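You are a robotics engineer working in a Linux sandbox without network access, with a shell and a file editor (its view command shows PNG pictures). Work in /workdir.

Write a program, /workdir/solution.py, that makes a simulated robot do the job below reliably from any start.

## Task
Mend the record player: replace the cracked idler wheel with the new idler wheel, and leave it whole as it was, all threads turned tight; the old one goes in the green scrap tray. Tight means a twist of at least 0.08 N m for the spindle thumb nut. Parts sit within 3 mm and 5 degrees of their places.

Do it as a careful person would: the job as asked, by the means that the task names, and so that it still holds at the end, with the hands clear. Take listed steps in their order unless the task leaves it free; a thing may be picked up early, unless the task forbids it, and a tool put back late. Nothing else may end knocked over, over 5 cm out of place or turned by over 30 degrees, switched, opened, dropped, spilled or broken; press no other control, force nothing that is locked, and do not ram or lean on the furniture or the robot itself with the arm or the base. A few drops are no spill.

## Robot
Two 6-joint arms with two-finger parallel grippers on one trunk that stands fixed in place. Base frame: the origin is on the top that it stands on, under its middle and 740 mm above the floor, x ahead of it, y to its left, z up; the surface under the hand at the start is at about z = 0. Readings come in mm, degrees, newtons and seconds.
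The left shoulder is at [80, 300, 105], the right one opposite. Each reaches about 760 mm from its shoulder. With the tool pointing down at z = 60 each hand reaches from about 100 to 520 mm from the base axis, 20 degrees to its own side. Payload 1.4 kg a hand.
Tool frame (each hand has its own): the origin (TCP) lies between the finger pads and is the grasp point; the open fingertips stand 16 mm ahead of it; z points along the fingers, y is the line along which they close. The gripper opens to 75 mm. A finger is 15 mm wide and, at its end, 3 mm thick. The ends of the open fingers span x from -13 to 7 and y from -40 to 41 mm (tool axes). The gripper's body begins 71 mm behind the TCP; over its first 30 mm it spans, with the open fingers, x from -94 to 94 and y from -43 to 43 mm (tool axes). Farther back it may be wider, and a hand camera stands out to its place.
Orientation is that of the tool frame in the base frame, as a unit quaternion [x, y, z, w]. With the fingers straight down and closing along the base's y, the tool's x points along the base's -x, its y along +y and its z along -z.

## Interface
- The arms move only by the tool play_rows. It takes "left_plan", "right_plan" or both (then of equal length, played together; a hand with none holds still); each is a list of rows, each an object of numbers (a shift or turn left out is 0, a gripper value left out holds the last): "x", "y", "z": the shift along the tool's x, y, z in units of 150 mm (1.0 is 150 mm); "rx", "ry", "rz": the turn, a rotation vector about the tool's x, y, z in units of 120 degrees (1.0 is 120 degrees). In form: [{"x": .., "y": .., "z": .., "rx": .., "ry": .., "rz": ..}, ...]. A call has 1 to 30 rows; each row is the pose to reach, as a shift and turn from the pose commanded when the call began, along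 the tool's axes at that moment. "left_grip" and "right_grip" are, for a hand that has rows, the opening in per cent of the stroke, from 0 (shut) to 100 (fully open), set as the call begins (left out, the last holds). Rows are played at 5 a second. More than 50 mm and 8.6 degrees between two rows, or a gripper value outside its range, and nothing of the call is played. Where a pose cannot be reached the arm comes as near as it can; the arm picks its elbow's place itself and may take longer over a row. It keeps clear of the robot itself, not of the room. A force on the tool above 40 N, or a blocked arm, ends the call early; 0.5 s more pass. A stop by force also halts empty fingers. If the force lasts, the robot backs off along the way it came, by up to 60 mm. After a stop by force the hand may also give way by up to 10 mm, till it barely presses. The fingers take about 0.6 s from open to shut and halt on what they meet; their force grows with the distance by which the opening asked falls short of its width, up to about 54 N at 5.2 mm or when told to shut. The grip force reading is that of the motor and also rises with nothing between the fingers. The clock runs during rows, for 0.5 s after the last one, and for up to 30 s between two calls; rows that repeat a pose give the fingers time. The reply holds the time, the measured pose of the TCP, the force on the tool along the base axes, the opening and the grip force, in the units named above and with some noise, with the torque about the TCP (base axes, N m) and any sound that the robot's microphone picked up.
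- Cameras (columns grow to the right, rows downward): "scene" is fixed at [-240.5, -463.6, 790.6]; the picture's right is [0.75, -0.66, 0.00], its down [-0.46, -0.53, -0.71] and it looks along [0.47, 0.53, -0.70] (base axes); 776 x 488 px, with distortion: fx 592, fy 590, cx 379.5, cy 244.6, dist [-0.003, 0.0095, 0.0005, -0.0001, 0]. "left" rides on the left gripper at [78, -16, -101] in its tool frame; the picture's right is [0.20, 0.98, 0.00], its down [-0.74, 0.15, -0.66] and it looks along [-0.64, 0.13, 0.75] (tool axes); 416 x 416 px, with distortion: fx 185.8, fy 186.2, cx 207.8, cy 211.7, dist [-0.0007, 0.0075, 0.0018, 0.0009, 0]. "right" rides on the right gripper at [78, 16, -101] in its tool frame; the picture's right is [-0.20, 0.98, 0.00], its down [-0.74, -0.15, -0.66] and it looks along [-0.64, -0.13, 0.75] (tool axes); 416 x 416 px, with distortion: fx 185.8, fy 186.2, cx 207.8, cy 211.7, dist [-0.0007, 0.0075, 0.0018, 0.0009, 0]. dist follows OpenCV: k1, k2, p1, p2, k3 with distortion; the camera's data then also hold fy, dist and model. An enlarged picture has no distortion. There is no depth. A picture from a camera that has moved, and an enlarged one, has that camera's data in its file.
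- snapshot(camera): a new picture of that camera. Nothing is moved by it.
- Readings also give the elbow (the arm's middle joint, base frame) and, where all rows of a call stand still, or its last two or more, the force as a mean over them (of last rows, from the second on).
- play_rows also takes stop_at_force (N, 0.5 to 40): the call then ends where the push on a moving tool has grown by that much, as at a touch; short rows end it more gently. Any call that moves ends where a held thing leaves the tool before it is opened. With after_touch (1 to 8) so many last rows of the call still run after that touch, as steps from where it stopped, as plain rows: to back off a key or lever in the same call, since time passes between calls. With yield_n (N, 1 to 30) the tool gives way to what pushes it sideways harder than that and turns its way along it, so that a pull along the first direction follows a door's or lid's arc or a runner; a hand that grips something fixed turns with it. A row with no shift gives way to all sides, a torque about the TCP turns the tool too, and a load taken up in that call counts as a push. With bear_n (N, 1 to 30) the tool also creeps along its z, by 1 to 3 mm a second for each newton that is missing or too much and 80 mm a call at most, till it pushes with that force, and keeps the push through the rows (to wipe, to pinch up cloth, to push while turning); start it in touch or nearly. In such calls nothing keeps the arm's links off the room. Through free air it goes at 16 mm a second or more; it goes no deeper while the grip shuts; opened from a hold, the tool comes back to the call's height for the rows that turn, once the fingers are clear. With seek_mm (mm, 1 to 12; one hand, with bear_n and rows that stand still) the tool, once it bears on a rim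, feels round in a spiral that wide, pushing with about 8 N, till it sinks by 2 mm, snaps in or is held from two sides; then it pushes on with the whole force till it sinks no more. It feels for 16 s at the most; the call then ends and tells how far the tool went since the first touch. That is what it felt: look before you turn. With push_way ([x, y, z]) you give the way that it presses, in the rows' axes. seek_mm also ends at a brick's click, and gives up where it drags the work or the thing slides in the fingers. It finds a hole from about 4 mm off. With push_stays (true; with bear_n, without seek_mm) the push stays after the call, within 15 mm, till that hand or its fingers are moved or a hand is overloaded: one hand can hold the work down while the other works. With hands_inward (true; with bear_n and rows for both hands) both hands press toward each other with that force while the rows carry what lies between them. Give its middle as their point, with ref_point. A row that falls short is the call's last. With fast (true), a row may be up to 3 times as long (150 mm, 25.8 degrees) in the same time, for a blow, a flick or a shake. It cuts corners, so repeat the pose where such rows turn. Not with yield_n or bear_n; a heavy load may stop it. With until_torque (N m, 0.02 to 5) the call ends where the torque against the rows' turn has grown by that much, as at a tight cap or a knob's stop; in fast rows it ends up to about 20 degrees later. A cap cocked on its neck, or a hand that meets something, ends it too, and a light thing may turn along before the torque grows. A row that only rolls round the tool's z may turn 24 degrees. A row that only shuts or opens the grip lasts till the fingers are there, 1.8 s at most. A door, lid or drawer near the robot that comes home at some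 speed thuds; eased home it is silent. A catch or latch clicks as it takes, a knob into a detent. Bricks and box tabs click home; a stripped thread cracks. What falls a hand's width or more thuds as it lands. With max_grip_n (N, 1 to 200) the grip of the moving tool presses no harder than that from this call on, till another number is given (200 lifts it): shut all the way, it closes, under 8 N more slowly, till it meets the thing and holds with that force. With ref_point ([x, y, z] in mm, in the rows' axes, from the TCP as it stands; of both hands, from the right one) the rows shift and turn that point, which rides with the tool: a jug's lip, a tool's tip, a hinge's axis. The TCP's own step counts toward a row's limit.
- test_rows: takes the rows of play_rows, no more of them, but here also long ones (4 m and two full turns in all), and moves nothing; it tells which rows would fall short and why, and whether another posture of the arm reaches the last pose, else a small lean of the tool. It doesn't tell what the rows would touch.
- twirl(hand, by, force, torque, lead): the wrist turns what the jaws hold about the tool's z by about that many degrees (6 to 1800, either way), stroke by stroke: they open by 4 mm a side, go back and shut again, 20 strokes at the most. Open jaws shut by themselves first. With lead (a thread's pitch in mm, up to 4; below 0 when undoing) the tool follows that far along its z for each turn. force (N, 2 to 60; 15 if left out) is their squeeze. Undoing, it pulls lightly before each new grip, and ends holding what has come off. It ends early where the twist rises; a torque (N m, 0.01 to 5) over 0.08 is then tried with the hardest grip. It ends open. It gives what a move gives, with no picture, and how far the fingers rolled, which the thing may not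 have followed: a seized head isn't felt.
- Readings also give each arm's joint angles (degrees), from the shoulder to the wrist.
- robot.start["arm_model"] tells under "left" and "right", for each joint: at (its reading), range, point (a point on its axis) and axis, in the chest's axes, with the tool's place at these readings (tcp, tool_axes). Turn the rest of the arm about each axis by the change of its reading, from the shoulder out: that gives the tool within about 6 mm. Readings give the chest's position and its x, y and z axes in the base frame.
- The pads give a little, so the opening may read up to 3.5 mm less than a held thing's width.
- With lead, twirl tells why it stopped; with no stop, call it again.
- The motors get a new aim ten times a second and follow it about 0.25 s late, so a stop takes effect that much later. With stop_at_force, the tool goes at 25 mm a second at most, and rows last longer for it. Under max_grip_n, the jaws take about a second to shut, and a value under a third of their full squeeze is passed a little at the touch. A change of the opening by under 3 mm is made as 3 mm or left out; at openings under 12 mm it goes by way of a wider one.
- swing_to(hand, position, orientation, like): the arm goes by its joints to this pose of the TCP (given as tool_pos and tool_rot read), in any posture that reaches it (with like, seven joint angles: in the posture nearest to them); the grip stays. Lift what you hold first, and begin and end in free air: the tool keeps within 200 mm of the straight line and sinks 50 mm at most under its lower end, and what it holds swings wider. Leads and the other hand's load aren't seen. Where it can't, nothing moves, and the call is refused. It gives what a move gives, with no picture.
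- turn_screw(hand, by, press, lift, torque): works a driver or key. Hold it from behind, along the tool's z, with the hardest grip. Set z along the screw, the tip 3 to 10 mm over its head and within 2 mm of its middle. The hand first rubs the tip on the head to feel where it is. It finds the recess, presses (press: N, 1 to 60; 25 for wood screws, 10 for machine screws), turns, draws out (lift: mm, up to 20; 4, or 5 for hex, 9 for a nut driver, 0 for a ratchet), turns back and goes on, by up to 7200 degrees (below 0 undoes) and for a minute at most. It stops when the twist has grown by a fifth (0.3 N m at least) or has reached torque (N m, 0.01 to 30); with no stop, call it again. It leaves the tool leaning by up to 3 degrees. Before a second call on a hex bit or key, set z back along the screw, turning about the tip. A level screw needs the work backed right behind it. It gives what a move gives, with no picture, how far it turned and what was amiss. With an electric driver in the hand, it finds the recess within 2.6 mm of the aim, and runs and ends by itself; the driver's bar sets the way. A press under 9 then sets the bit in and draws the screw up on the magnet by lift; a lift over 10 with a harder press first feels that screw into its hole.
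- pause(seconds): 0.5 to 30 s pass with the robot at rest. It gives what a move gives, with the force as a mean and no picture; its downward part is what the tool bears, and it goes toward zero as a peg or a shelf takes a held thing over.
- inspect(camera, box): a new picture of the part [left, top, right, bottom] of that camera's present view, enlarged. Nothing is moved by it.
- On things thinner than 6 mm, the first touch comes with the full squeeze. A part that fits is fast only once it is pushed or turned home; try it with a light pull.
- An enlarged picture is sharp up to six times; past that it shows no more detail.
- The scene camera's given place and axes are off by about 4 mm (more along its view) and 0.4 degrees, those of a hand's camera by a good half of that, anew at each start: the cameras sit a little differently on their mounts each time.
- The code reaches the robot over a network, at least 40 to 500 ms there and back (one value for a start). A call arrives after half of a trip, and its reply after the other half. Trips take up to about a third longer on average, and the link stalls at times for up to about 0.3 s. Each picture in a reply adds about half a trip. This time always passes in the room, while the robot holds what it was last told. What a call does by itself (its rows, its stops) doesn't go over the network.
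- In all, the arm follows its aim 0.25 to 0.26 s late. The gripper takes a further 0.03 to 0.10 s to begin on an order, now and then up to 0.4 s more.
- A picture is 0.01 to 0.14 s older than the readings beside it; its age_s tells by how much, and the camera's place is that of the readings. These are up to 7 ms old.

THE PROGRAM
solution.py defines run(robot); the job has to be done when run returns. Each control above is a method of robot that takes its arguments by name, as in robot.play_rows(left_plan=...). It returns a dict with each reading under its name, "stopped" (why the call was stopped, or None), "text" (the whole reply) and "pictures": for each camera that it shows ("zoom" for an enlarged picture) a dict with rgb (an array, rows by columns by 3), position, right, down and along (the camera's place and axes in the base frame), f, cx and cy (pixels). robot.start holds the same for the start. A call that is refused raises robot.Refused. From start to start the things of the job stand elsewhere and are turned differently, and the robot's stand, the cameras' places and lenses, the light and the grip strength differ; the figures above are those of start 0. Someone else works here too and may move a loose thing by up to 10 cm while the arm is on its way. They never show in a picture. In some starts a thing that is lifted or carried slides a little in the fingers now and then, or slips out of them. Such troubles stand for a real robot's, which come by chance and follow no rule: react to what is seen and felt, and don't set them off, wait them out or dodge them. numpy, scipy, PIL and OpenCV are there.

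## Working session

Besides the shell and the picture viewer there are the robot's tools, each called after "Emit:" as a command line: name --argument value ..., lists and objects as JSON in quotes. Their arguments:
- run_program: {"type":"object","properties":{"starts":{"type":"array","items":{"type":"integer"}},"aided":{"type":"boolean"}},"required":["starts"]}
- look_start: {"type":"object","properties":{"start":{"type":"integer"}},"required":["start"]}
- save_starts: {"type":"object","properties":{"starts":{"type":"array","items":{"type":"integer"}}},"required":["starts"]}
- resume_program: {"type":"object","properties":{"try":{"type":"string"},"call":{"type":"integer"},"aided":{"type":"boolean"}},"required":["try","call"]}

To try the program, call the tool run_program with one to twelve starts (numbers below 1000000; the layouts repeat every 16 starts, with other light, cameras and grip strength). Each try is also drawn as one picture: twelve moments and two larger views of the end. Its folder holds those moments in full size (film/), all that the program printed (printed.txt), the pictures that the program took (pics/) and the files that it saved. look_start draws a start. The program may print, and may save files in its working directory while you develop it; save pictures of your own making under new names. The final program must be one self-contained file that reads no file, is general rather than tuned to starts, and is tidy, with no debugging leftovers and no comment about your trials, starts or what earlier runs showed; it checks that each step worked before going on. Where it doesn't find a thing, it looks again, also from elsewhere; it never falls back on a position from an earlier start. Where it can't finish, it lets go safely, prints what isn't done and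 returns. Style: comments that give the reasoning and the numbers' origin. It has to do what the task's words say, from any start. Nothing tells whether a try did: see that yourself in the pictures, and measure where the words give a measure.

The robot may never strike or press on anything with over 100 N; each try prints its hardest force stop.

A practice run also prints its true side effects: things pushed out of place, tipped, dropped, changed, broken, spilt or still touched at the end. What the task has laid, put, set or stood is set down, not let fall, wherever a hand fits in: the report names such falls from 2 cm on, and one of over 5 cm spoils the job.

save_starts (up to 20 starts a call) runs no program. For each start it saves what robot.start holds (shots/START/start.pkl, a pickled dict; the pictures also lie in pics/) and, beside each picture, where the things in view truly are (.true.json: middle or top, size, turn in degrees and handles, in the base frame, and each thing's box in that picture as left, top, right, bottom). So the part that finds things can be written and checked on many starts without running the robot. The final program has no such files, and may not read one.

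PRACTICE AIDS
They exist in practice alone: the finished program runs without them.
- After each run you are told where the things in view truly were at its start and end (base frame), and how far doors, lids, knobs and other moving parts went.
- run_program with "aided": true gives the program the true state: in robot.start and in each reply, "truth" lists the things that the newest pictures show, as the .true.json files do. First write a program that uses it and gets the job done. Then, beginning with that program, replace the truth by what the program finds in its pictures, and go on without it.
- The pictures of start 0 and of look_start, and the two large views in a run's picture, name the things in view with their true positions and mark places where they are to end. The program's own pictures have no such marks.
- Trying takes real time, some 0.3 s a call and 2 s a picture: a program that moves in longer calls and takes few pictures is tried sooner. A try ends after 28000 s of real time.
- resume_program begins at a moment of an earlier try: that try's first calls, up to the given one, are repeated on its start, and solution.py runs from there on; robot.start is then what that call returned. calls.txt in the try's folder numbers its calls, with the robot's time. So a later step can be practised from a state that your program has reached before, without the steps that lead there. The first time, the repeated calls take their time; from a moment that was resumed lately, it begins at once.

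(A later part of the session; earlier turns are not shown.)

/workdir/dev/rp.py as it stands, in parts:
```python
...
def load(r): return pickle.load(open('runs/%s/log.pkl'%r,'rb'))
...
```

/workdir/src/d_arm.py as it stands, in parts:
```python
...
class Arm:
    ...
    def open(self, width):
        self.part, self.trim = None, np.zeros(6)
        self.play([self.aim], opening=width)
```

```bash
cd /workdir && cat src/f_job.py
```

```text
# ------------------------------------------------------------------------------ the job

STROKE_ROLL = 100  # the wrist rolls 118 degrees either way; the rest is for its errors
TIGHT = 0.2        # N m: well over the 0.08 asked for, since friction blurs the reading by 0.07
STROKES = 24       # twice what the thread's six turns take
ATTEMPTS = 8
PARKING = {"left": (240, 270), "right": (160, -130)}  # open bench on each arm's side of the player


class Job(Bench):
    """The steps of the repair.  Each can be begun again from whatever a setback left."""

    # ---- taking and putting down

    def grasp_pose(self, part, yaw, lean):
        angle = np.radians(abs(lean))
        lowest = FINGERTIP * np.cos(angle) + 7 * np.sin(angle)  # leaning dips a corner of the fingertip
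        return frame(*part.pose[:3, 3]) @ frame(z=part.tips + lowest) @ hand_frame(yaw, lean)

    def close_on(self, arm, part, force):
        arm.shut(force)
        LOG("shut", part.name, arm.width) #dev
        if not part.width - 4.5 < arm.width < part.width + 2:
            raise Setback(f"the fingers did not close on the {part.name}")

    def confirm(self, arm, thing, search=12):
        if not self.locate(arm, thing, search):
            raise Setback(f"the {thing.name} is not where it was")

    def grip(self, arm, part):
        """Grips a part where it rests, and measures how it is held."""
        opening = min(STROKE, part.width + 18)
        if not part.mounted:
            self.find(arm, part)
        # Close to the arm's foot there is room only for a hand that leans back toward it.
        for lean in (part.lean, part.lean - 10, part.lean - 20, part.lean + 10):
            pose = self.best_turn(arm, lambda yaw: self.grasp_pose(part, yaw, lean), opening, but=part)
            if pose is not None:
                break
        else:
            raise Trouble(f"the {part.name} is out of reach")
        yaw = arm.outward(pose) + arm.roll(pose)
        self.travel(arm, raised(pose, 30), opening)
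        self.confirm(arm, part, search=20)
        arm.move(raised(self.grasp_pose(part, yaw, lean), 12), step=10)
        self.confirm(arm, part)
        for _ in range(4):
            arm.approach(self.grasp_pose(part, yaw, lean))
            self.confirm(arm, part)
            gap = arm.gap(arm.pose, self.grasp_pose(part, yaw, lean))
            LOG("reach", gap) #dev
            if norm(gap[:2]) < 1.5 and abs(gap[2]) < 1.2:
                break
        self.close_on(arm, part, part.squeeze)
        # While it still rests, its height is known, so one picture fixes how it is held.
        self.locate(arm, part, search=6)
        self.take_up(arm, part)

    def take_up(self, arm, part):
        arm.part, arm.hold, arm.trim = part, inv(arm.pose) @ part.pose, np.zeros(6)
        part.pose, part.mounted = None, False
        LOG("  hold", (inv(arm.hold))[:3, 3]) #dev

    def height_of_load(self, arm):
        return (arm.pose @ arm.hold)[2, 3]

    def pick(self, part):
        """Has a part in its hand, lifted clear of its pin.  Returns that arm."""
        arm = self.arms[part.side]
        if arm.part is not part:
            self.grip(arm, part)
            self.lift(arm)
        return arm

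    def lift(self, arm):
        part, start, height = arm.part, arm.pose, self.height_of_load(arm)
        on_pin = self.is_over_pin(part, start @ arm.hold, 5) and height > DECK_Z
        rise = max(part.entry + 10 - height if on_pin else 0, min(15, LOOK_HEIGHT - start[2, 3]), 0)
        for extra in (0, 12):  # 10 N more for a clip that sits tight
            arm.move(raised(start, rise + extra), step=5)
            LOG("lifted %.1f of %.1f" % (self.height_of_load(arm) - height, rise)) #dev
            if not on_pin or self.height_of_load(arm) > min(height + rise - 8, part.entry):
                return
        self.let_go(arm)
        raise Setback(f"the {part.name} does not come off")

    def load_at(self, arm, place, yaw):
        """The tool's pose that has the load upright at a place."""
        heading = bearing(inv(arm.hold)[:3, 1]) - 90
        return frame(*place, yaw - heading) @ inv(arm.hold)

    def bring(self, arm, place, above):
        """Carries the load over a place.  Returns a yaw with room to let go there, or None."""
        arm.offset = arm.surveyed  # what the last look added to that holds only where it was taken
        pose = self.best_turn(arm, lambda yaw: self.load_at(arm, place, yaw), arm.part.width + 12)
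        if pose is None:
            return None
        self.travel(arm, raised(pose, above))
        return arm.outward(pose) + arm.roll(pose)

    def press(self, arm, goal, lag):
        """Lowers the hand toward a goal and past it, until it is held `lag` mm behind its command.

        The arm is a spring of about 0.8 N/mm, which tells a touch better than the force readings."""
        depth = lag + 2
        for _ in range(4):
            arm.move(raised(goal, -depth), step=4)
            behind = arm.pose[2, 3] - (goal[2, 3] - depth)
            LOG("press %.1f" % depth, "behind %.1f" % behind, "load z %.1f" % self.height_of_load(arm), arm.reply.get("heard"), arm.reply[arm.side + "_wrist_force"]) #dev
            if behind > lag:
                return
            depth += lag + 2 - behind
        raise Setback(f"the {arm.part.name} found nothing to rest on")

    def let_go(self, arm):
        part = arm.part
        arm.relax()
        pose = arm.pose @ arm.hold
        arm.open(part.width + 12)
        part.pose = frame(*pose[:3, 3], bearing(pose[:3, 0]))

    def set_down(self, arm, place, yaw):
        part = arm.part
        self.check_hold(arm)
        goal = self.load_at(arm, place, yaw)
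        arm.move(raised(goal, 8), step=12)
        self.press(arm, goal, 4.5)
        self.let_go(arm)
        part.pose[2, 3] = place[2]
        arm.move(raised(arm.pose, 30), step=8)

    def park(self, arm, place):
        yaw = self.bring(arm, place, 20)
        if yaw is None:
            raise Trouble(f"there is no place to put the {arm.part.name} down")
        if place[2] > DECK_Z - 10:
            self.look(arm)
        self.set_down(arm, place, yaw)

    def free_place(self, arm, radius, taken=()):
        """The roomiest place on the bench before an arm."""
        places = grid((*PARKING[arm.side], 16), 100, 5)
        room = np.min([solid.distance(places) for solid in self.obstacles() + list(taken)], 0) - radius
        # A part may overhang the bench's edge, but its middle keeps well back from it.
        room = np.minimum(room, BENCH_LEFT - 25 - radius / 4 - places[:, 1])
        # Near the arm's foot or the trunk, the hand would meet the robot itself.
        for centre in (arm.pivots[0, :2], (0, 0)):
            room = np.minimum(room, norm(places[:, :2] - centre, axis=1) - 160)
        return places[room.argmax()] * [1, 1, 0]

    # ---- fitting a part on its pin

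    def start_on_pin(self, arm, yaw, bite):
        """Gets the load's bore `bite` mm onto its pin."""
        part = arm.part
        # The pins' tips guide it in from 1.5 mm off.  After two misses it tries all round.
        for aside in ((0, 0), (0, 0), (1.2, 0), (-1.2, 0), (0, 1.2), (0, -1.2), (2.2, 0), (-2.2, 0)):
            def at(height):
                return self.load_at(arm, apply(self.on_pin(part, height, yaw), (*aside, 0)), yaw)

            self.watch_load(arm)
            for _ in range(5):
                arm.approach(at(part.entry + 4))
                self.watch_load(arm)
                gap = arm.gap(arm.pose @ arm.hold, at(part.entry + 4) @ arm.hold)
                LOG("align", gap) #dev
                if norm(gap[:2]) < 0.8:
                    break
            arm.move(at(part.entry - 8), step=2)
            self.watch_load(arm)
            LOG("entered %.1f" % (part.entry - self.height_of_load(arm)), arm.gap(arm.pose @ arm.hold, at(0) @ arm.hold)[[0, 1, 3, 4]]) #dev
            if self.height_of_load(arm) < part.entry - bite and self.is_over_pin(part, arm.pose @ arm.hold, 2.5):
                return
            arm.move(at(part.entry + 12), step=5)
        raise Setback(f"the {part.name} does not go on")

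    def watch_load(self, arm):
        self.look(arm)
        self.check_hold(arm)

    def fit_part(self, arm, part, snaps=False):
        """Puts a part on its pin, presses it home, and looks."""
        seat = self.on_pin(part, part.seat)[:3, 3]
        if part.mounted:
            if part.pose[2, 3] < part.seat + 2 and not snaps:
                return
            self.grip(arm, part)
            yaw = arm.outward(arm.pose) + arm.roll(arm.pose)
        else:
            yaw = self.bring(self.pick(part), seat, part.entry + 14 - part.seat)
            if yaw is None:
                self.park(arm, self.free_place(arm, part.radius))
                raise Setback(f"the {part.name} needs another grip")
            self.start_on_pin(arm, yaw, 3.5)
        arm.heard = ""
        for lag in (22, 32) if snaps else (5,):  # for the clip some 20 N and, if need be, 28 N
            if "snap" not in arm.heard:
                self.press(arm, self.load_at(arm, seat, yaw), lag)
        self.let_go(arm)
        arm.move(raised(arm.pose, 15), step=8)
        if not self.is_on_pin(arm, part, [part.pose[2, 3], part.seat]) or part.pose[2, 3] > part.seat + 2:
            raise Setback(f"the {part.name} is not home")
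        LOG("seated %.1f" % (part.pose[2, 3] - part.seat), arm.heard) #dev
        part.pose = self.on_pin(part, part.seat)

    # ---- the thumb nut

    def nut_pose(self, roll, rise=0):
        return raised(self.grasp_pose(self.nut, self.arms["left"].outward(self.nut.pose) + roll, 0), rise)

    def see_nut(self, arm):
        if not self.is_on_pin(arm, self.nut, [self.nut.pose[2, 3]]):
            self.nut.mounted = False
            raise Setback("the thumb nut is not on the spindle")

    def grip_nut(self, arm, roll):
        """Rolls the open hand round to one end of a stroke and grips the nut on the spindle."""
        arm.play([arm.aim] + arm.aims_through([self.nut_pose(roll, 7)], turn=24), opening=44, fast=True)
        for _ in range(3):
            arm.approach(self.nut_pose(roll))
            self.see_nut(arm)
            gap = arm.gap(arm.pose, self.nut_pose(roll))
            LOG("at nut z %.2f" % self.nut.pose[2, 3], gap) #dev
            # Any lower and the fingertips would take the platter's hub with them.
            if norm(gap[:2]) < 2 and -2.5 < gap[2] < 2:
                break
        self.close_on(arm, self.nut, self.nut.squeeze)

    def come_to_nut(self, arm, roll):
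        self.travel(arm, self.nut_pose(roll, 25), 44)
        self.look(arm)

    def unscrew(self, arm):
        nut = self.nut
        self.come_to_nut(arm, -STROKE_ROLL)
        for _ in range(STROKES):
            self.grip_nut(arm, -STROKE_ROLL)
            hold = inv(arm.pose) @ nut.pose
            arm.play(arm.aims_through([self.nut_pose(STROKE_ROLL, 0.5)], turn=20), fast=True)
            if nut.pose[2, 3] < nut.seat + 4.3:  # the thread is 6 mm long
                continue
            # A pull of some 10 N: a free nut follows it by 9 mm, one on its thread by what the pads give.
            before = arm.pose
            arm.move(raised(before, 11), step=6)
            LOG("pull %.1f" % (arm.pose[2, 3] - before[2, 3]), arm.reply["left_wrist_force"]) #dev
            if arm.pose[2, 3] - before[2, 3] > 6.5:
                nut.pose = arm.pose @ hold
                self.take_up(arm, nut)
                return self.lift(arm)
            arm.relax()
        raise Trouble("the thumb nut does not come off")

    def start_nut(self, arm):
        nut = self.nut
        # From this high the camera sees the spindle's tip under the nut.
        top = self.on_pin(nut, SPINDLE_TOP + 30)
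        yaw = arm.outward(top) + STROKE_ROLL
        self.pick(nut)
        arm.offset = arm.surveyed
        self.travel(arm, self.load_at(arm, top[:3, 3], yaw))
        self.find_spindle(arm)
        self.start_on_pin(arm, yaw, 1.2)
        nut.pose, nut.mounted, arm.part = self.on_pin(nut, self.height_of_load(arm)), True, None
        arm.relax()

    def turn_home(self, arm):
        """Screws the gripped nut down until two strokes in a row stall at the tightening torque."""
        nut, stalls = self.nut, 0
        for _ in range(STROKES):
            last_turns = nut.pose[2, 3] < nut.seat + 1.5  # slowly, so that the stop comes in time
            push = (arm.pose - self.nut_pose(STROKE_ROLL))[2, 3] - 3.5  # some 3 N make the thread catch
            aims = arm.aims_through([self.nut_pose(STROKE_ROLL, push), self.nut_pose(-STROKE_ROLL, push)],
                                    turn=6 if last_turns else 20)
            stopped = arm.play(aims, until_torque=TIGHT, fast=not last_turns)
            LOG("stroke", stopped, "roll %.0f" % arm.roll(arm.pose), arm.reply["left_wrist_torque"], arm.reply["left_wrist_force"], arm.width) #dev
            stalls = stalls + 1 if stopped and last_turns else 0
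            arm.relax()
            if stalls >= 2 and arm.roll(arm.pose) > STROKE_ROLL - 45:
                arm.open(44)
                arm.move(raised(arm.pose, 15), step=8)
                return self.see_nut(arm)
            self.grip_nut(arm, STROKE_ROLL)
        raise Trouble("the thumb nut does not come tight")

    # ---- the steps

    def get_ready(self):
        for arm in self.arms.values():
            arm.swing(arm.solve(arm.home, arm.joints))
            arm.open(STROKE)
            arm.calibrate()
            LOG("mount", untwist(inv(inv(arm.lens.pose) @ arm.forward(Arm(self.robot, arm.side).joints)[0]) @ arm.mount)) #dev

    def remove_nut(self, arm):
        if self.nut.mounted:
            self.unscrew(arm)
        for_platter = Solid.drum(self.platter.radius, (0, 40), self.free_place(arm, self.platter.radius))
        self.park(self.pick(self.nut), self.free_place(arm, self.nut.radius, [for_platter]))

    def remove_platter(self, arm):
        self.park(self.pick(self.platter), self.free_place(arm, self.platter.radius))

    def remove_clip(self, arm):
        # It waits on the deck, from where it cannot fall far, out of the right hand's way.
        self.park(self.pick(self.clip), apply(self.player.pose, (-35, -40, DECK_Z)))

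    def scrap_old_wheel(self, arm):
        wheel = self.old_wheel
        self.find(arm, self.tray)
        if not wheel.mounted and arm.part is not wheel:
            self.find(arm, wheel)
            if self.is_in_tray(wheel):
                return
        yaw = self.bring(self.pick(wheel), apply(self.tray.pose, (0, 0, TRAY_FLOOR)), 40)
        if yaw is None:
            raise Setback("the hand has no room over the scrap tray")
        self.confirm(arm, self.tray, search=25)
        self.set_down(arm, apply(self.tray.pose, (0, 0, TRAY_FLOOR)), yaw)
        self.confirm(arm, wheel)
        if not self.is_in_tray(wheel):
            raise Setback("the cracked wheel is not in the scrap tray")

    def fit_new_wheel(self, arm):
        self.fit_part(arm, self.new_wheel)

    def fit_clip(self, arm):
        self.fit_part(arm, self.clip, snaps=True)

    def fit_platter(self, arm):
        self.fit_part(arm, self.platter)

    def screw_on(self, arm):
        if self.nut.mounted:
            self.come_to_nut(arm, STROKE_ROLL)
            self.grip_nut(arm, STROKE_ROLL)
        else:
            self.start_nut(arm)
            CHECKPOINT(self, "nut entered") #dev
        self.turn_home(arm)

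    # ---- seeing it through

    def back_off(self, arm):
        """Frees a hand from whatever it is at, keeping its load if it still has one."""
        arm.relax()
        if arm.part:
            arm.shut(arm.part.squeeze)
            self.lift(arm)
        else:
            if arm.width > 5:  # it may be shut on something
                arm.open(min(arm.width + 12, STROKE))
            arm.move(raised(arm.pose, np.clip(LOOK_HEIGHT - arm.pose[2, 3], 0, 35)), step=8)
        arm.offset = arm.surveyed

    def take_stock(self, arm):
        """After a setback: a part that got loose has either slid down its pin or lies about."""
        loose = [part for part in self.parts if part.pose is not None and not part.mounted]
        at_pin = [part for part in loose if self.is_over_pin(part, part.pose, 12)]
        for part in loose:
            part.pose = frame(*self.resting_places(part, part.pose[None, :3, 3])[0])
        if at_pin or self.player_missed:
            self.regain_player(arm)
        for part in at_pin:
            self.is_on_pin(arm, part, part.seat + np.array([0, 3, 6]))

    def persist(self, step, arm):
        """Does a step with one arm, or with both if that is None, and repeats it after a setback."""
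        for attempt in range(ATTEMPTS):
            try:
                if arm is None:
                    return step()
                if attempt:
                    self.back_off(arm)
                    self.take_stock(arm)
                self.withdraw(but=arm)
                return step(arm)
            except (Setback, self.robot.Refused) as setback:
                LOG("SETBACK", setback) #dev
                reason = setback
        raise Trouble(reason)

    def give_up(self, arm):
        """Puts down what the hand holds and takes it out of the way."""
        for _ in range(3):
            try:
                self.back_off(arm)
                if arm.part:
                    self.park(arm, self.free_place(arm, arm.part.radius))
                return self.travel(arm, arm.home)
            except (Setback, Trouble, self.robot.Refused) as trouble:
                print(f"The {arm.side} hand is not clear yet: {trouble}.")

    def mend(self, first=0):
        left, right = self.arms.values()
        steps = [("get the hands ready", self.get_ready, None),
                 ("find the record player", self.survey, None),
                 ("take the thumb nut off", self.remove_nut, left),
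                 ("take the platter off", self.remove_platter, left),
                 ("take the idler clip off", self.remove_clip, left),
                 ("put the cracked wheel into the scrap tray", self.scrap_old_wheel, right),
                 ("fit the new wheel", self.fit_new_wheel, right),
                 ("fit the idler clip", self.fit_clip, left),
                 ("fit the platter", self.fit_platter, left),
                 ("screw the thumb nut tight", self.screw_on, left),
                 ("take the hands clear", self.withdraw, None)]
        for done, (_, step, arm) in enumerate(steps):
            if done < first: continue #dev
            CHECKPOINT(self, done) #dev
            try:
                self.persist(step, arm)
            except Trouble as trouble:
                print(f"Stopped, since {trouble}.  Not done: {'; '.join(name for name, _, _ in steps[done:])}.")
                for hand in [arm] if arm else [left, right]:
                    self.give_up(hand)
                return
        print("The record player is mended.")


def run(robot):
    Job(robot).mend()
```

```bash
cd /workdir && cat src/b_vision.py src/c_things.py; ls runs | tail -30; ls dev
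```

```text
# ------------------------------------------------------------------------------- vision

# Mixes of red, green and blue that are higher inside an edge than outside it.
LIGHT = np.array([0.25, 0.6, 0.15])
DARK = -LIGHT
YELLOW = np.array([0.6, 0.4, -1.0])
NO_BLUE = np.array([0.0, 0.0, -1.0])
BROWN = np.array([1.0, -1.0, 0.0])
GREEN = np.array([-0.6, 1.0, -0.4])
ANY = np.zeros(3)  # stands for any change of colour


class Picture:
    """A picture and its pinhole.  All that are measured in come from inspect, without distortion."""

    def __init__(self, shot):
        self.pose = from_axes([shot["right"], shot["down"], shot["along"]], shot["position"])
        self.focal = np.array([shot["f"], shot.get("fy", shot["f"])])
        self.centre = np.array([shot["cx"], shot["cy"]]) - 0.5  # array indices name pixel middles
        self.size = np.array(shot["rgb"].shape[1::-1])
        self.image = cv2.GaussianBlur(shot["rgb"].astype(np.float32), (0, 0), 0.8)

    def pixels(self, points):
        return points[..., :2] / np.maximum(points[..., 2:], 1e-3) * self.focal + self.centre

    def shows(self, pixels):
        return ((pixels > 3) & (pixels < self.size - 4)).all(-1)

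    def colours(self, pixels):
        at = np.clip(pixels, -9, 9999).astype(np.float32)
        return cv2.remap(self.image, at[..., 0], at[..., 1], cv2.INTER_LINEAR,
                         borderMode=cv2.BORDER_REPLICATE)


# An edge list has a row for each sample: point, direction along, direction outward, colour mix.

def arc(radius, z, mix, count, span=(0, 360), centre=(0, 0)):
    angles = span[0] + (np.arange(count) + 0.5) * (span[1] - span[0]) / count
    return np.stack([ring(radius, z, angles, centre), ring(1, 0, angles + 90), ring(1, 0, angles),
                     np.tile(mix, (count, 1))], 1)


def line(start, end, outward, mix, count):
    along = np.subtract(end, start)
    points = start + along * ((np.arange(count) + 0.5) / count)[:, None]
    return np.stack(np.broadcast_arrays(points, along / norm(along), np.array(outward), mix), 1)


def silhouette(eye, bottom, top, count, centre=(0, 0)):
    """Outline of an upright drum from above: near side of its foot, far side of its top.

    bottom and top are (radius, height, colour mix); returns those two arcs."""
    away = eye[:2] - centre
    toward = bearing(away)
    half = np.degrees(np.arccos(min(1, bottom[0] / norm(away))))
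    near = arc(*bottom, int(count * half / 180), (toward - 0.85 * half, toward + 0.85 * half), centre)
    far = arc(*top, count - len(near), (toward + 1.1 * half, toward + 360 - 1.1 * half), centre)
    return [near, far]


def match(picture, pose, edges, reach):
    """Looks across each edge, `reach` pixels either way, for a step in its colour mix.

    Returns where the steps are, the directions of search and a weight from their strength."""
    point, along, outward, mix = edges.transpose(1, 0, 2)
    pixel = picture.pixels(apply(pose, point))
    tangent = picture.pixels(apply(pose, point + 0.1 * along)) - pixel
    tangent /= norm(tangent, axis=1, keepdims=True) + 1e-12
    normal = tangent[:, ::-1] * [-1, 1]
    out = picture.pixels(apply(pose, point + 0.1 * outward)) - pixel
    normal *= np.sign((out * normal).sum(1, keepdims=True))
    steps = np.arange(-reach - 1, reach + 1.01, 0.5)
    across = pixel[:, None] + steps[:, None] * normal[:, None]
    # Three parallel profiles average the grain out.
    profile = sum(picture.colours(across + side * tangent[:, None]) for side in (-1.5, 0, 1.5)) / 3
    change, steps = profile[:, :-2] - profile[:, 2:], steps[1:-1]
    drop = np.where(mix.any(1, keepdims=True), (change * mix[:, None]).sum(2), norm(change, axis=2) / 2)
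    peak = np.zeros(drop.shape, bool)
    peak[:, 1:-1] = (drop[:, 1:-1] >= drop[:, :-2]) & (drop[:, 1:-1] > drop[:, 2:])
    best = (drop * peak * np.exp(-0.5 * (steps / (0.8 * reach)) ** 2)).argmax(1).clip(1, len(steps) - 2)
    rows = np.arange(len(best))
    before, top, after = (drop[rows, best + k] for k in (-1, 0, 1))
    shift = steps[best] + 0.25 * np.clip((before - after) / np.minimum(before - 2 * top + after, -1e-6), -1, 1)
    # A step of 2 grey levels stands out of the grain; from 10 on all steps are equally sure.
    weight = np.where(peak[rows, best] & (top > 2), np.minimum(top / 10, 1), 0)
    return pixel + shift[:, None] * normal, normal, weight


def fit(picture, guess, outline, blockers, spread, reaches):
    """Refines a thing's pose in the camera's frame until its edges lie on those in the picture.

    outline(eye) lists the edges seen from a place, blockers are solids in the camera's frame,
    spread says how far each of the six coordinates may be from the guess, and reaches are the
    widths of search in turn.  Returns the pose and the share of the edges in view that it meets."""
    pose, stiffness = guess, np.diag(1 / np.square(spread))
    for reach in reaches:
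        edges = np.vstack(outline(inv(pose)[:3, 3]))
        seen = apply(pose, edges[:, 0])
        in_view = (seen[:, 2] > 20) & picture.shows(picture.pixels(seen))
        for solid in blockers:  # they stand in keeping with the guess
            in_view &= ~solid.hides(apply(guess, edges[:, 0]), np.zeros(3))
        edges = edges[in_view]
        if len(edges) < 20:
            return guess, 0.0
        found, normal, strength = match(picture, pose, edges, reach)

        def misses(trial):
            return ((picture.pixels(apply(trial, edges[:, 0])) - found) * normal).sum(1)

        for scale in (reach / 2, reach / 4, reach / 6, reach / 6):
            miss = misses(pose)
            change = np.stack([misses(pose @ twist(step)) - miss for step in 0.01 * np.eye(6)], 1) / 0.01
            weight = strength / (1 + (miss / max(scale, 0.5)) ** 2) ** 2  # false matches fade out
            pull = change.T @ (weight * miss) + stiffness @ untwist(inv(guess) @ pose)
            pose = pose @ twist(-np.linalg.solve(change.T @ (change * weight[:, None]) + stiffness, pull))
    return pose, np.mean((np.abs(misses(pose)) < max(1.0, reach / 3)) & (strength > 0))


def scan(picture, view, thing, places, yaws=(0,)):
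    """Coarse search: tries a thing at each place and yaw.  Returns the poses with their scores.

    view takes base points to the camera's frame.  The score, at most 1, is the mean contrast
    across the thing's marks, sampled inside and outside.  Taken between logarithms it depends on
    neither exposure nor colour cast; a ratio of e^0.4 = 1.5 counts in full."""
    def score(batch, yaw):
        point, _, outward = (thing.marks[:, :3] @ frame(yaw=yaw)[:3, :3].T).transpose(1, 0, 2)
        inside, outside = (picture.pixels(apply(view, batch[:, None] + point + side * thing.gap * outward))
                           for side in (-1, 1))
        ratio = np.log((picture.colours(inside) + 6) / (picture.colours(outside) + 6))
        contrast = np.clip((ratio * thing.marks[:, 3]).sum(2) / 0.4, -1, 1)
        return (contrast * picture.shows(inside) * picture.shows(outside)).mean(1)

    batches = np.array_split(places, len(places) // 5000 + 1)
    scores = np.array([np.concatenate([score(batch, yaw) for batch in batches]) for yaw in yaws])
    best, turns = scores.max(0), np.asarray(yaws)[scores.argmax(0)]
    found = []
    while len(found) < 3 and best.max() > 0:
        k = best.argmax()
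        found.append((frame(*places[k], turns[k]), best[k]))
        best = np.where(norm(places - places[k], axis=1) < 15, 0, best)
    return found


def grid(centre, half, pitch):
    """Places in a square round the centre, at its height."""
    steps = np.arange(-(half // pitch), half // pitch + 1) * pitch
    return np.array([(x, y, 0) for x in steps for y in steps]) + centre


# ------------------------------------------------------------------------ the things

# The player's frame has its origin on the bench under the spindle, and x toward the tone arm.
# All sizes here were measured in the hand cameras' pictures.
DECK_X, DECK_Y, DECK_Z = (-88.0, 152.0), (-99.5, 90.5), 57.8
SPINDLE, SPINDLE_TOP = (0.0, 0.0), 112.0
POST, POST_TOP = (38.0, -38.0), 79.5  # the idler wheel's post
MOTOR = (14.6, -38.0)
KNOB = (-72.1, -81.7)

PLAYER_SOLIDS = [
    Solid.box((-93, 157), (-104.5, 95.5), (0, DECK_Z - 1)),  # case
    Solid.box((113, 139), (-92, 86), (80, 101)),             # tone arm
    Solid.box((110, 142), (52, 84), (57, 85)),               # its bearing
    Solid.drum(11, (57, 72), KNOB),
    Solid.drum(8.5, (57, 69.5), SPINDLE),
    Solid.drum(3.7, (69, 100), SPINDLE),
    Solid.drum(1, (100, SPINDLE_TOP - 0.5), SPINDLE),        # slim, so that its own edges show
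    Solid.drum(2.7, (57, POST_TOP), POST),
    Solid.drum(2.7, (59, 73), MOTOR),
]
TRAY_HALF, TRAY_FLOOR, TRAY_TOP = (50.0, 42.5), 4.0, 22.0

# The robot keeps clear of itself; these are the trunk's foot and the plates that its arms stand on.
STAND_SOLIDS = [Solid.drum(50, (0, 60), (-20, 0))] + [Solid.box((15, 105), (y - 105, y + 105), (0, 15))
                                                     for y in (-300, 300)]
BENCH_LEFT = 400.0  # the bench ends flush with the left arm's plate


def border(xs, ys, z, mix, pitch):
    """The four sides of a rectangle, short of its rounded corners: low x, high x, low y, high y."""
    (x0, x1), (y0, y1) = xs, ys
    sides = [((x0, y0 + 6), (x0, y1 - 6), (-1, 0, 0)), ((x1, y0 + 6), (x1, y1 - 6), (1, 0, 0)),
             ((x0 + 6, y0), (x1 - 6, y0), (0, -1, 0)), ((x0 + 6, y1), (x1 - 6, y1), (0, 1, 0))]
    return [line(np.r_[a, z], np.r_[b, z], outward, mix, int(norm(np.subtract(a, b)) / pitch))
            for a, b, outward in sides]


def deck_outline(eye):
    return border(DECK_X, DECK_Y, DECK_Z, LIGHT, 4) + [
        arc(7.1, 58.2, DARK, 24, (60, 300), MOTOR),
        *silhouette(eye, (9, DECK_Z, NO_BLUE), (9, 70, NO_BLUE), 36, SPINDLE)]


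def tray_outline(eye):
    """A far wall's rim stands out against the bench, a near one's against the shade inside."""
    a, b = TRAY_HALF
    near = eye[0] < -a, eye[0] > a, eye[1] < -b, eye[1] > b
    outer = border((-a, a), (-b, b), TRAY_TOP - 0.5, GREEN, 3)
    inner = border((2.7 - a, a - 2.7), (2.7 - b, b - 2.7), TRAY_TOP - 0.3, DARK, 5)
    return [inner[side] if near[side] else outer[side] for side in range(4)]


def nut_outline(eye):
    # Only its top face is free of knurls.  Brass mirrors its surroundings, so that may be light or dark.
    return [arc(11.7, 11, ANY, 72), arc(3.3, 11, ANY, 24)]


def spindle_outline(eye):
    """The steel tip against the platter's cream hub; the origin is the middle of its top."""
    toward = bearing(eye)
    sides = [line(*ring(3, 0, [angle]) - [(0, 0, 6), (0, 0, 1.5)], ring(1, 0, [angle])[0], -YELLOW, 12)
             for angle in (toward - 90, toward + 90)]
    return sides + [arc(2.2, 0, -YELLOW, 20, (toward + 130, toward + 230))]


def clip_outline(eye):
    # Between the fingers its top lies in shade, where only the lack of blue is left of the yellow.
    return silhouette(eye, (7.1, 0, YELLOW), (6.1, 10.2, NO_BLUE), 60) + [arc(2.7, 10.1, -YELLOW, 12)]


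def platter_outline(eye):
    return [arc(75.1, 26, DARK, 120), *silhouette(eye, (19.05, 27.2, LIGHT), (19.1, 39.5, LIGHT), 72)]


def old_wheel_outline(eye):
    # Its grey tyre is now lighter and now darker than what lies behind; the brown disc is sure.
    return [arc(15, 8, BROWN, 72)]


def new_wheel_outline(eye):
    return [arc(15, 8, LIGHT, 72), arc(2.8, 10.2, DARK, 12), *silhouette(eye, (20, 0.6, DARK), (20, 7.8, DARK), 48)]


class Thing:
    """Something to be found: outline is for the fine fit, marks and gap for the coarse scan."""

    def __init__(self, name, radius, outline, marks, gap, solids):
        self.name, self.radius, self.outline, self.solids = name, radius, outline, solids
        self.marks, self.gap = np.vstack(marks), gap
        self.freedom = (10, 10, 4, 1, 1, 0.01)  # how far from its guessed pose on the bench it may seem
        self.pose = None  # in the base frame, as last seen; None while unknown or in a hand


class Part(Thing):
    """A round part with a bore, which goes on a pin of the player."""

    def __init__(self, name, outline, marks, gap, drums, *, side, width, tips, squeeze, lean, pin, seat, entry,
                 play=0.2):
        # The solids stay a little inside the true shape, so that they do not hide its own edges.
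        super().__init__(name, drums[0][0], outline, marks, gap,
                         [Solid.drum(radius - 0.9, (low + 0.7, high - 0.7)) for radius, low, high in drums])
        self.height = drums[-1][2]
        self.side = side        # the hand that handles it
        self.width = width      # of what the fingers close on
        self.tips = tips        # height of the fingertips over its underside
        self.squeeze = squeeze  # N
        self.lean = lean        # of the hand from the vertical; it spares the wrist's pitch joint
        self.pin = pin
        self.seat = seat        # its height when it is home
        self.entry = entry      # its height when the bore's mouth meets the pin's tip
        self.play = play        # how far off its pin it may seem; a crisp outline needs no such help
        self.mounted = False    # whether it is on its pin, home or not


def make_parts():
    wheel = dict(drums=[(20, 0, 8), (6, 7, 10)], side="right", width=40, tips=1.5, squeeze=40, lean=10,
                 pin=POST, seat=61.0, entry=POST_TOP)
    return (
        Part("thumb nut", nut_outline, [arc(13, 6, YELLOW, 16)], 6, [(12.5, 0, 11)], side="left", width=25,
             tips=3.0, squeeze=25, lean=0, pin=SPINDLE, seat=104.3, entry=SPINDLE_TOP, play=3),
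        # The platter's bore begins 8 mm above its rim.
        Part("platter", platter_outline, [arc(21, 34, LIGHT, 16), arc(76, 26, DARK, 24)], 8,
             [(78.5, 0, 26), (19, 25, 40)], side="left", width=38, tips=29.5, squeeze=60, lean=6,
             pin=SPINDLE, seat=62.0, entry=SPINDLE_TOP - 8),
        Part("idler clip", clip_outline, [arc(8.5, 5, YELLOW, 16)], 4, [(7, 0, 10)], side="left", width=14,
             tips=2.5, squeeze=60, lean=0, pin=POST, seat=71.5, entry=POST_TOP),
        Part("cracked wheel", old_wheel_outline, [arc(15, 8, BROWN, 24)], 3, **wheel),
        Part("new wheel", new_wheel_outline, [arc(14.7, 8, LIGHT, 24), arc(20.5, 6, DARK, 16)], 2.8, **wheel),
    )


007_start0
008_start0
009_start0
010_start0
011_start0
012_start0
013_start0
013_start2
013_start9
014_start0
014_start2
014_start9
015_start9
016_start9
017_start0
017_start2
017_start4
017_start9
018_start0
018_start2
018_start4
018_start9
019_start0
019_start1
019_start2
019_start3
019_start5
019_start6
019_start7
019_start9
b.sh
ba.py
ct.py
e1.py
e2.py
e3.py
e4.py
e5.py
e6.py
e7.py
e8.py
e9.py
fk_test.py
fo.py
g1.py
g10.py
g11.py
g2.py
g3.py
g4.py
g5.py
g6.py
g7.py
g8.py
g9.py
hd.py
kin0.py
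lg.sh
lib0.py
mk.sh
mont.py
rp.py
sub.py
t1.py
t10.py
t11.py
t12.py
t13.py
t14.py
t15.py
t16.py
t17.py
t2.py
t3.py
t4.py
t5.py
t6.py
t7.py
t8.py
t9.py
vis0.py
wrap.py
x1.py
x2.py
zm.py
```

```bash
cd /workdir && cat dev/lg.sh dev/ct.py dev/rp.py dev/x2.py; grep -n CHECKPOINT runs/019_start7/log.txt runs/019_start2/log.txt runs/019_start6/log.txt; ls runs/019_start7 runs/019_start7/film
```

```text
# lg.sh RUN from_call to_call [extra grep -v pattern]
awk -v a=$2 -v b=${3:-99999} '$1+0>=a && $1+0<=b && $2 ~ /s$/' /workdir/runs/$1/log.txt | grep -v "${4:-zzzz}" | sed 's/array//g; s/  */ /g; s/\[ /[/g; s/ \]/]/g; s/share //; s/measure/m/' | cut -c1-${W:-140}
import sys,pickle,numpy as np
L=pickle.load(open('/workdir/runs/%s/log.pkl'%sys.argv[1],'rb'))['calls']; side=sys.argv[4] if len(sys.argv)>4 else 'left'
for i in range(int(sys.argv[2]),min(len(L),int(sys.argv[3])+1)):
    n,k,o=L[i]
    if n=='inspect': continue
    print(i,n[:5],len(k.get(side+'_plan',[])),{a:(round(b,2) if isinstance(b,float) else b) for a,b in k.items() if 'plan' not in a},o['time_s'],o[side+'_tool_pos'],o[side+'_joint angles'],o[side+'_gripper_width'],o[side+'_grip_force'],o[side+'_wrist_force'],o[side+'_wrist_torque'][2])
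# offline replay: exec this, then job=replay(RUN[,checkpoint call]) ; recorded replies are fed in order
import os,pickle,glob,sys,traceback,copy; os.chdir('/workdir')
for _f in sorted(glob.glob('src/[a-z]_*.py')): exec(compile(open(_f).read(),_f,'exec'))
np.set_printoptions(precision=2,suppress=True,linewidth=200)
def load(r): return pickle.load(open('runs/%s/log.pkl'%r,'rb'))
class End(Exception): pass
_S=dict(n=0,quiet=False)
def LOG(*a,pic=None,**k):
    if not _S['quiet']: print(_S['n'],*a)
def CHECKPOINT(job,tag): pass
class Fake:
    class Refused(Exception): pass
    def __init__(s,L,n,stop): s.L=L; s.start=L['calls'][0][2]; _S['n']=n; s.stop=stop
    def __getattr__(s,name):
        def call(**k):
            _S['n']+=1; n=_S['n']
            if n>=len(s.L['calls']) or n>s.stop or s.L['calls'][n][0]!=name: raise End(n,name)
            return s.L['calls'][n][2]
        return call
def restore(r,n,stop=1e9):
    L=load(r); job=Job(Fake(L,n,stop)); tag,st=L['cp'][n]
    things={t.name:t for t in (job.player,job.tray,*job.parts)}
    for k,v in st['things'].items(): things[k].__dict__.update(v)
    for k,v in st['arms'].items(): job.arms[k].__dict__.update(v); job.arms[k].part=things.get(v['part'])
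    job.__dict__.update(st['job']); return job,tag
def replay(r,n=0,stop=1e9):
    job,tag=restore(r,n,stop)
    try: job.mend(tag)
    except End as e: print('end',e)
    except (Setback,Trouble) as e: print('failed',e)
    return job
def _run(robot):
    job=Job(robot); job.mend()
    where=[t for t in robot.start['truth'] if t['name']=='turntable platter'][0]['centre'][:2]
    arm=job.arms['left']
    if not job.nut.mounted or job.nut.pose[2,3]>106: return
    if norm(np.subtract(where,(266,98)))<3:
        for sq,tq in ((25,.3),(25,.5),(60,.5),(60,.8),(60,1.2),(60,2)):
            job.nut.squeeze=sq
            if tq==.3: job.come_to_nut(arm,STROKE_ROLL)
            job.grip_nut(arm,STROKE_ROLL)
            st=arm.play(arm.aims_through([job.nut_pose(STROKE_ROLL-90)],turn=4),until_torque=tq)
            LOG('TEST',sq,tq,st,'roll %.0f'%arm.roll(arm.pose),arm.reply['left_wrist_torque'],arm.heard); arm.relax()
        arm.open(44); arm.move(raised(arm.pose,20))
    if norm(np.subtract(where,(249,128)))<3:
        job.come_to_nut(arm,-STROKE_ROLL); job.grip_nut(arm,-STROKE_ROLL)
        for k in range(1,14):
            arm.play(arm.aims_through([job.nut_pose(-STROKE_ROLL+k*3)],turn=4)[-1:]*3)
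            LOG('TEST','roll %.1f'%arm.roll(arm.pose),'lag %.1f'%(arm.aim-arm.joints)[5],arm.reply['left_wrist_torque'])
        arm.relax(); arm.open(44); arm.move(raised(arm.pose,20))
runs/019_start7/log.txt:1:0 0s === CHECKPOINT 0
runs/019_start7/log.txt:4:6 5s === CHECKPOINT 1
runs/019_start7/log.txt:21:23 44s === CHECKPOINT 2
runs/019_start7/log.txt:79:108 183s === CHECKPOINT 3
runs/019_start7/log.txt:97:130 213s === CHECKPOINT 4
runs/019_start7/log.txt:123:159 242s === CHECKPOINT 5
runs/019_start7/log.txt:156:198 287s === CHECKPOINT 6
runs/019_start2/log.txt:1:0 0s === CHECKPOINT 0
runs/019_start2/log.txt:4:6 5s === CHECKPOINT 1
runs/019_start2/log.txt:22:23 46s === CHECKPOINT 2
runs/019_start2/log.txt:77:105 191s === CHECKPOINT 3
runs/019_start2/log.txt:95:127 222s === CHECKPOINT 4
runs/019_start2/log.txt:115:150 250s === CHECKPOINT 5
runs/019_start2/log.txt:142:183 293s === CHECKPOINT 6
runs/019_start6/log.txt:1:0 0s === CHECKPOINT 0
runs/019_start6/log.txt:4:6 4s === CHECKPOINT 1
runs/019_start6/log.txt:22:26 45s === CHECKPOINT 2
runs/019_start6/log.txt:77:108 177s === CHECKPOINT 3
runs/019_start6/log.txt:95:130 204s === CHECKPOINT 4
runs/019_start6/log.txt:118:156 229s === CHECKPOINT 5
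runs/019_start6/log.txt:145:189 267s === CHECKPOINT 6
runs/019_start6/log.txt:179:226 302s === CHECKPOINT 7
runs/019_start6/log.txt:213:261 337s === CHECKPOINT 8
runs/019_start6/log.txt:242:291 369s === CHECKPOINT 9
runs/019_start7:
calls.txt
film
film.png
log.pkl
log.txt
pics
printed.txt
solution.py

runs/019_start7/film:
00_0s.png
01_39s.png
02_85s.png
03_123s.png
04_176s.png
05_249s.png
06_385s.png
07_534s.png
08_660s.png
09_774s.png
10_953s.png
11_1079s.png
```

```bash
cd /workdir && W=200 sh dev/lg.sh 019_start7 198 420 'player\|measure' | head -150
```

```text
198 287s === CHECKPOINT 6
199 287s scene new wheel [(([72., -85., 0.]), 0.85), (([105., -342., 0.]), 0.54), (([205., -382., 0.]), 0.46)]
200 287s turn 0.0 room 12.0
202 294s find new wheel [72.5 -85. 0.] [(([70., -86., 0.]), 0.96), (([10., 6., 0.]), 0.41), (([-43., 38., 0.]), 0.4)]
207 294s turn 30.0 room 11.5
212 302s !! play_rows ["right hand out of reach, approached as far as the arm can: row 2 (row 2: the arm would meet the robot's body; short by 6.0 mm and 0.0 degrees)"]
213 302s reach [-0.3 0.02 -11.06 0.17 -0.03 0.1]
214 304s !! play_rows ["right hand out of reach, approached as far as the arm can: row 3 (row 3: the arm would meet the robot's body; short by 5.0 mm and 0.0 degrees)"]
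215 304s reach [-0.24 0.22 -10.86 0.21 -0.04 0.1]
216 306s !! play_rows ["right hand out of reach, approached as far as the arm can: row 3 (row 3: the arm would meet the robot's body; short by 4.0 mm and 0.0 degrees)"]
217 306s reach [-0.29 1.55 -9.96 0.46 0.07 -0.03]
219 308s reach [-0.12 6.15 -9.05 1.75 0.05 0.03]
220 311s shut new wheel 0.0
220 311s SETBACK the fingers did not close on the new wheel
223 314s turn 0.0 room 12.0
225 317s find new wheel [68.25 -87.07 0.] [(([71., -89., 0.]), 0.96), (([-38., 30., 0.]), 0.49), (([221., -203., 4.]), 0.32)]
228 317s turn -20.0 room 11.7
234 326s reach [-0.01 6.19 -7.42 1.99 0.02 -0.06]
236 328s reach [0.63 6.6 -7.17 2.1 -0.23 -0.03]
238 329s reach [0.68 7.38 -6.36 2.45 -0.17 -0.]
240 331s reach [0.31 6.6 -7.18 2.07 -0.11 0.]
241 334s shut new wheel 0.0
241 334s SETBACK the fingers did not close on the new wheel
244 337s turn 0.0 room 12.0
246 339s find new wheel [68.74 -86.72 0.] [(([69., -88., 0.]), 0.97), (([-42., 32., 0.]), 0.44), (([9., 5., 0.]), 0.35)]
249 339s turn 20.0 room 11.7
254 348s !! play_rows ["right hand out of reach, approached as far as the arm can: row 4 (row 4: the arm would meet the robot's body; short by 4.0 mm and 0.0 degrees)"]
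255 348s reach [1.07 6.95 -17.16 2.71 -0.22 0.24]
256 350s !! play_rows ["right hand out of reach, approached as far as the arm can: row 4 (row 4: the arm would meet the robot's body; short by 4.0 mm and 1.0 degrees)"]
257 350s reach [0.36 9.73 -18.12 3.63 -0.02 0.21]
259 352s reach [0.13 8.34 -18.46 3.43 -0.03 -0.03]
261 355s reach [1.38 8.53 -18.27 3.57 -0.43 0.02]
262 358s shut new wheel 0.0
262 358s SETBACK the fingers did not close on the new wheel
265 361s turn 0.0 room 12.0
267 363s find new wheel [68.65 -87.16 0.] [(([72., -90., 0.]), 0.99), (([-38., 25., 0.]), 0.48), (([220., -201., 4.]), 0.33)]
270 363s turn -20.0 room 11.7
271 367s !! play_rows ['right hand out of reach, approached as far as the arm can: row 1 (row 1: joint 4 at its end (1 is at the shoulder); short by 19.0 mm and 5.0 degrees)']
273 368s !! play_rows ['right hand out of reach, approached as far as the arm can: row 1 (row 1: joint 4 at its end (1 is at the shoulder); short by 39.0 mm and 7.0 degrees)']
275 370s !! play_rows ['right hand out of reach, approached as far as the arm can: row 1 (row 1: joint 4 at its end (1 is at the shoulder); short by 43.0 mm and 7.0 degrees)']
277 371s reach [-0.21 0.22 -137.46 13.23 -2.28 -19.85]
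278 372s !! play_rows ['right hand out of reach, approached as far as the arm can: row 1 (row 1: joint 4 at its end (1 is at the shoulder); short by 25.0 mm and 3.0 degrees)']
280 373s reach [-1.04 -2.98 -143.98 12.65 -1.83 -19.95]
281 375s !! play_rows ['right hand out of reach, approached as far as the arm can: row 1 (row 1: joint 4 at its end (1 is at the shoulder); short by 28.0 mm and 4.0 degrees)']
283 376s reach [0.7 -3.64 -137.25 13.03 -1.94 -20.37]
284 378s !! play_rows ['right hand out of reach, approached as far as the arm can: row 1 (row 1: joint 4 at its end (1 is at the shoulder); short by 33.0 mm and 6.0 degrees)']
286 378s reach [1.63 -5.18 -145.19 12.98 -1.9 -20.76]
287 381s shut new wheel 0.0
287 381s SETBACK the fingers did not close on the new wheel
288 382s !! play_rows ['right hand out of reach, approached as far as the arm can: row 1 (row 1: joint 4 at its end (1 is at the shoulder); short by 34.0 mm and 6.0 degrees)']
290 383s turn 0.0 room 12.0
292 385s find new wheel [68.28 -91.61 0.] [(([71., -89., 0.]), 0.97), (([-41., 39., 0.]), 0.33), (([220., -203., 4.]), 0.31)]
294 385s turn -20.0 room 11.7
300 394s reach [3.71 2.42 0.2 0.37 0.14 -0.88]
302 396s reach [4.09 2.76 -0.54 0.58 -0.05 -0.82]
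304 398s reach [3.79 3.34 0.7 0.57 -0.24 -0.94]
306 400s reach [2.15 3.39 0.62 0.63 0.26 -0.59]
307 402s shut new wheel 37.7
308 402s hold [-1.51 -3.09 18.73]
309 405s lifted 16.6 of 15.0
310 405s turn 10.561186882873159 room 11.8
313 408s hold [-1.54 -3.13 18.8] slope 1.8
316 412s hold [-1.54 -3.14 18.81] slope 1.5
316 412s align [19.14 -9.92 2.31 1.28 -0.84 -3.63]
319 415s hold [-1.54 -3.14 18.81] slope 1.4
319 415s align [11.9 -6.44 3.43 1.29 -0.61 -2.37]
322 418s hold [-1.54 -3.14 18.81] slope 1.3
322 418s align [10.67 -3.45 3.59 1.29 -0.36 -2.03]
325 421s hold [-1.49 -3.06 18.68] slope 0.9
325 421s align [9.82 -5.78 2.36 0.68 -0.53 -1.93]
328 424s hold [-1.52 -3.11 18.76] slope 1.0
328 424s align [10. -4.28 3.67 0.92 -0.41 -1.87]
331 427s hold [-1.47 -3.05 18.66] slope 0.1
331 427s entered -0.4 [9.94 -4.27 0.11 0.09]
334 429s hold [-1.46 -3.03 18.63] slope 0.4
337 432s hold [-1.45 -3.02 18.61] slope 0.4
337 432s align [9.65 -6.27 -3.17 -0.39 -0.04 -1.77]
340 434s hold [-1.46 -3.03 18.61] slope 0.3
340 434s align [9.41 -5.58 -1.95 -0.26 -0.01 -1.73]
343 437s hold [-1.45 -3.03 18.62] slope 0.1
343 437s align [9. -5.06 -1.85 -0.11 0.07 -1.68]
346 440s hold [-1.46 -3.03 18.6] slope 0.3
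346 440s align [8.43 -5.55 -2.86 -0.24 0.2 -1.61]
349 443s hold [-1.45 -3.02 18.61] slope 0.2
349 443s align [8.85 -5.5 -3.17 -0.25 0.02 -1.54]
352 446s hold [-1.46 -3.02 18.6] slope 0.5
352 446s entered -0.6 [10.9 -6.62 -0.5 -0.04]
355 449s hold [-1.45 -3.03 18.62] slope 0.6
358 452s hold [-1.46 -3.03 18.61] slope 0.4
358 452s align [9.15 -5.91 0.43 0.3 -0.2 -1.59]
361 454s hold [-1.45 -3.03 18.62] slope 0.5
361 454s align [9.13 -5.01 2.98 0.43 -0.22 -1.53]
364 457s hold [-1.46 -3.02 18.6] slope 0.7
364 457s align [9.34 -3.9 2.79 0.68 -0.3 -1.5]
367 460s hold [-1.45 -3.02 18.61] slope 0.4
367 460s align [8.38 -5.47 0.84 0.37 -0.11 -1.48]
370 463s hold [-1.45 -3.02 18.59] slope 0.5
370 463s align [8.55 -4.84 3.13 0.45 -0.15 -1.47]
373 466s hold [-1.45 -3.02 18.61] slope 0.5
373 466s entered -0.4 [8.92 -6.02 -0.36 0.3]
376 469s hold [-1.45 -3.04 18.61] slope 0.5
379 471s hold [-1.45 -3.03 18.62] slope 0.2
379 471s align [8.16 -5.97 -0.08 0.11 0.17 -1.75]
382 474s hold [-1.45 -3.03 18.6] slope 0.4
382 474s align [9.4 -4.74 1.58 0.35 -0.17 -1.57]
385 477s hold [-1.45 -3.03 18.62] slope 0.5
385 477s align [10.25 -4.33 0.99 0.41 -0.36 -1.48]
388 479s hold [-1.45 -3.02 18.6] slope 0.1
388 479s align [8.79 -5.91 -0.8 0.06 0.01 -1.81]
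391 482s hold [-1.45 -3.03 18.62] slope 0.1
391 482s align [8.28 -5.93 -2.08 0.04 0.09 -1.72]
394 486s hold [-1.45 -3.03 18.6] slope 0.7
394 486s entered -0.5 [8.9 -6.79 -0.58 0.37]
397 488s hold [-1.44 -3.03 18.62] slope 0.2
400 491s hold [-1.45 -3.03 18.61] slope 0.1
400 491s align [8.63 -5.54 -0.37 0.1 -0.1 -1.72]
403 494s hold [-1.44 -3.03 18.63] slope 0.2
403 494s align [8.15 -4.99 -0.52 0.15 0.04 -1.59]
406 496s hold [-1.45 -3.03 18.61] slope 0.1
406 496s align [7.41 -6.01 -2.12 -0.04 0.12 -1.47]
409 499s hold [-1.44 -3.03 18.62] slope 0.4
409 499s align [8.76 -6.64 -0.85 -0.23 -0.33 -1.46]
412 502s hold [-1.44 -3.03 18.6] slope 0.1
412 502s align [7.88 -5.17 -0.98 0.1 0.03 -1.37]
415 506s hold [-1.44 -3.03 18.62] slope 0.6
415 506s entered -0.4 [8.75 -6.29 -0.54 0.32]
418 508s hold [-1.45 -3.03 18.61] slope 0.3
```

```bash
cd /workdir && python3 dev/ct.py 019_start7 205 312 right | cut -c1-230; python3 - <<'E'
import pickle
L=pickle.load(open('/workdir/runs/019_start7/log.pkl','rb'))['calls']
for i in (203,204,205,206,207): print(i,L[i][0],L[i][2]['text'][:500])
import numpy as np
print(L[0][2]['arm_model']['right'])
E
```

```text
203 inspect 5.99 times; it has an f, cx and cy of its own
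204 test_rows right hand would fall short: row 6, 7, 8, 9 (row 6: the arm would meet the robot's body; short by 19.0 mm and 0.0 degrees; no clear posture reaches the last pose from here; it does with the tool turned by [-6.0, 14.0, 2.0] degrees about the base axes)
205 test_rows right hand would fall short: row 6, 7, 8, 9 (row 6: the arm would meet the robot's body; short by 14.0 mm and 0.0 degrees; no clear posture reaches the last pose from here; it does with the tool turned by [-5.0, 14.0, 3.0] degrees about the base axes)
206 test_rows right hand would fall short: row 6, 7, 8, 9 (row 6: the arm would meet the robot's body; short by 9.0 mm and 0.0 degrees; no clear posture reaches the last pose from here; it does with the tool turned by [-3.0, 14.0, 2.0] degrees about the base axes)
207 test_rows right hand would fall short: row 6 (row 6: the arm would meet the robot's body; short by 10.0 mm and 0.0 degrees; another posture of the arm reaches the last pose)
{'at': [0.49, 25.34, 0.0, 73.62, 81.8, 89.39, 0.86], 'range': [[-148.0, 173.0], [-88.0, 118.0], [0.0, 0.0], [2.0, 175.0], [-88.0, 88.0], [2.0, 178.0], [-118.0, 118.0]], 'point': [[60.0, -300.0, -40.9], [80.0, -299.8, 0.0], [80.0, -299.8, 0.0], [193.0, -298.8, 238.6], [444.3, -296.7, 259.8], [482.8, -296.3, 185.2], [442.9, -296.3, 150.5]], 'axis': [[0.0, 0.0, 1.0], [-0.0086, 1.0, 0.0], [0.0, 0.0, 0.0], [-0.0086, 1.0, 0.0], [-0.0086, 1.0, 0.0], [-0.9999, -0.0086, 0.0133], [-0.0134, 0.0104, -0.9999]], 'slides': [False, False, False, False, False, False, False], 'tcp': [397.1, -294.7, 20.1], 'tool_axes': [[-0.9999, 0.0063, 0.0134], [0.0064, 0.9999, 0.0104], [-0.0134, 0.0104, -0.9999]]}Traceback (most recent call last):
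  File "/workdir/dev/ct.py", line 6, in <module>
    print(i,n[:5],len(k.get(side+'_plan',[])),{a:(round(b,2) if isinstance(b,float) else b) for a,b in k.items() if 'plan' not in a},o['time_s'],o[side+'_tool_pos'],o[side+'_joint angles'],o[side+'_gripper_width'],o[side+'_grip_force'],o[side+'_wrist_force'],o[side+'_wrist_torque'][2])
                                                                                                                                     ~^^^^^^^^^^
KeyError: 'time_s'
```

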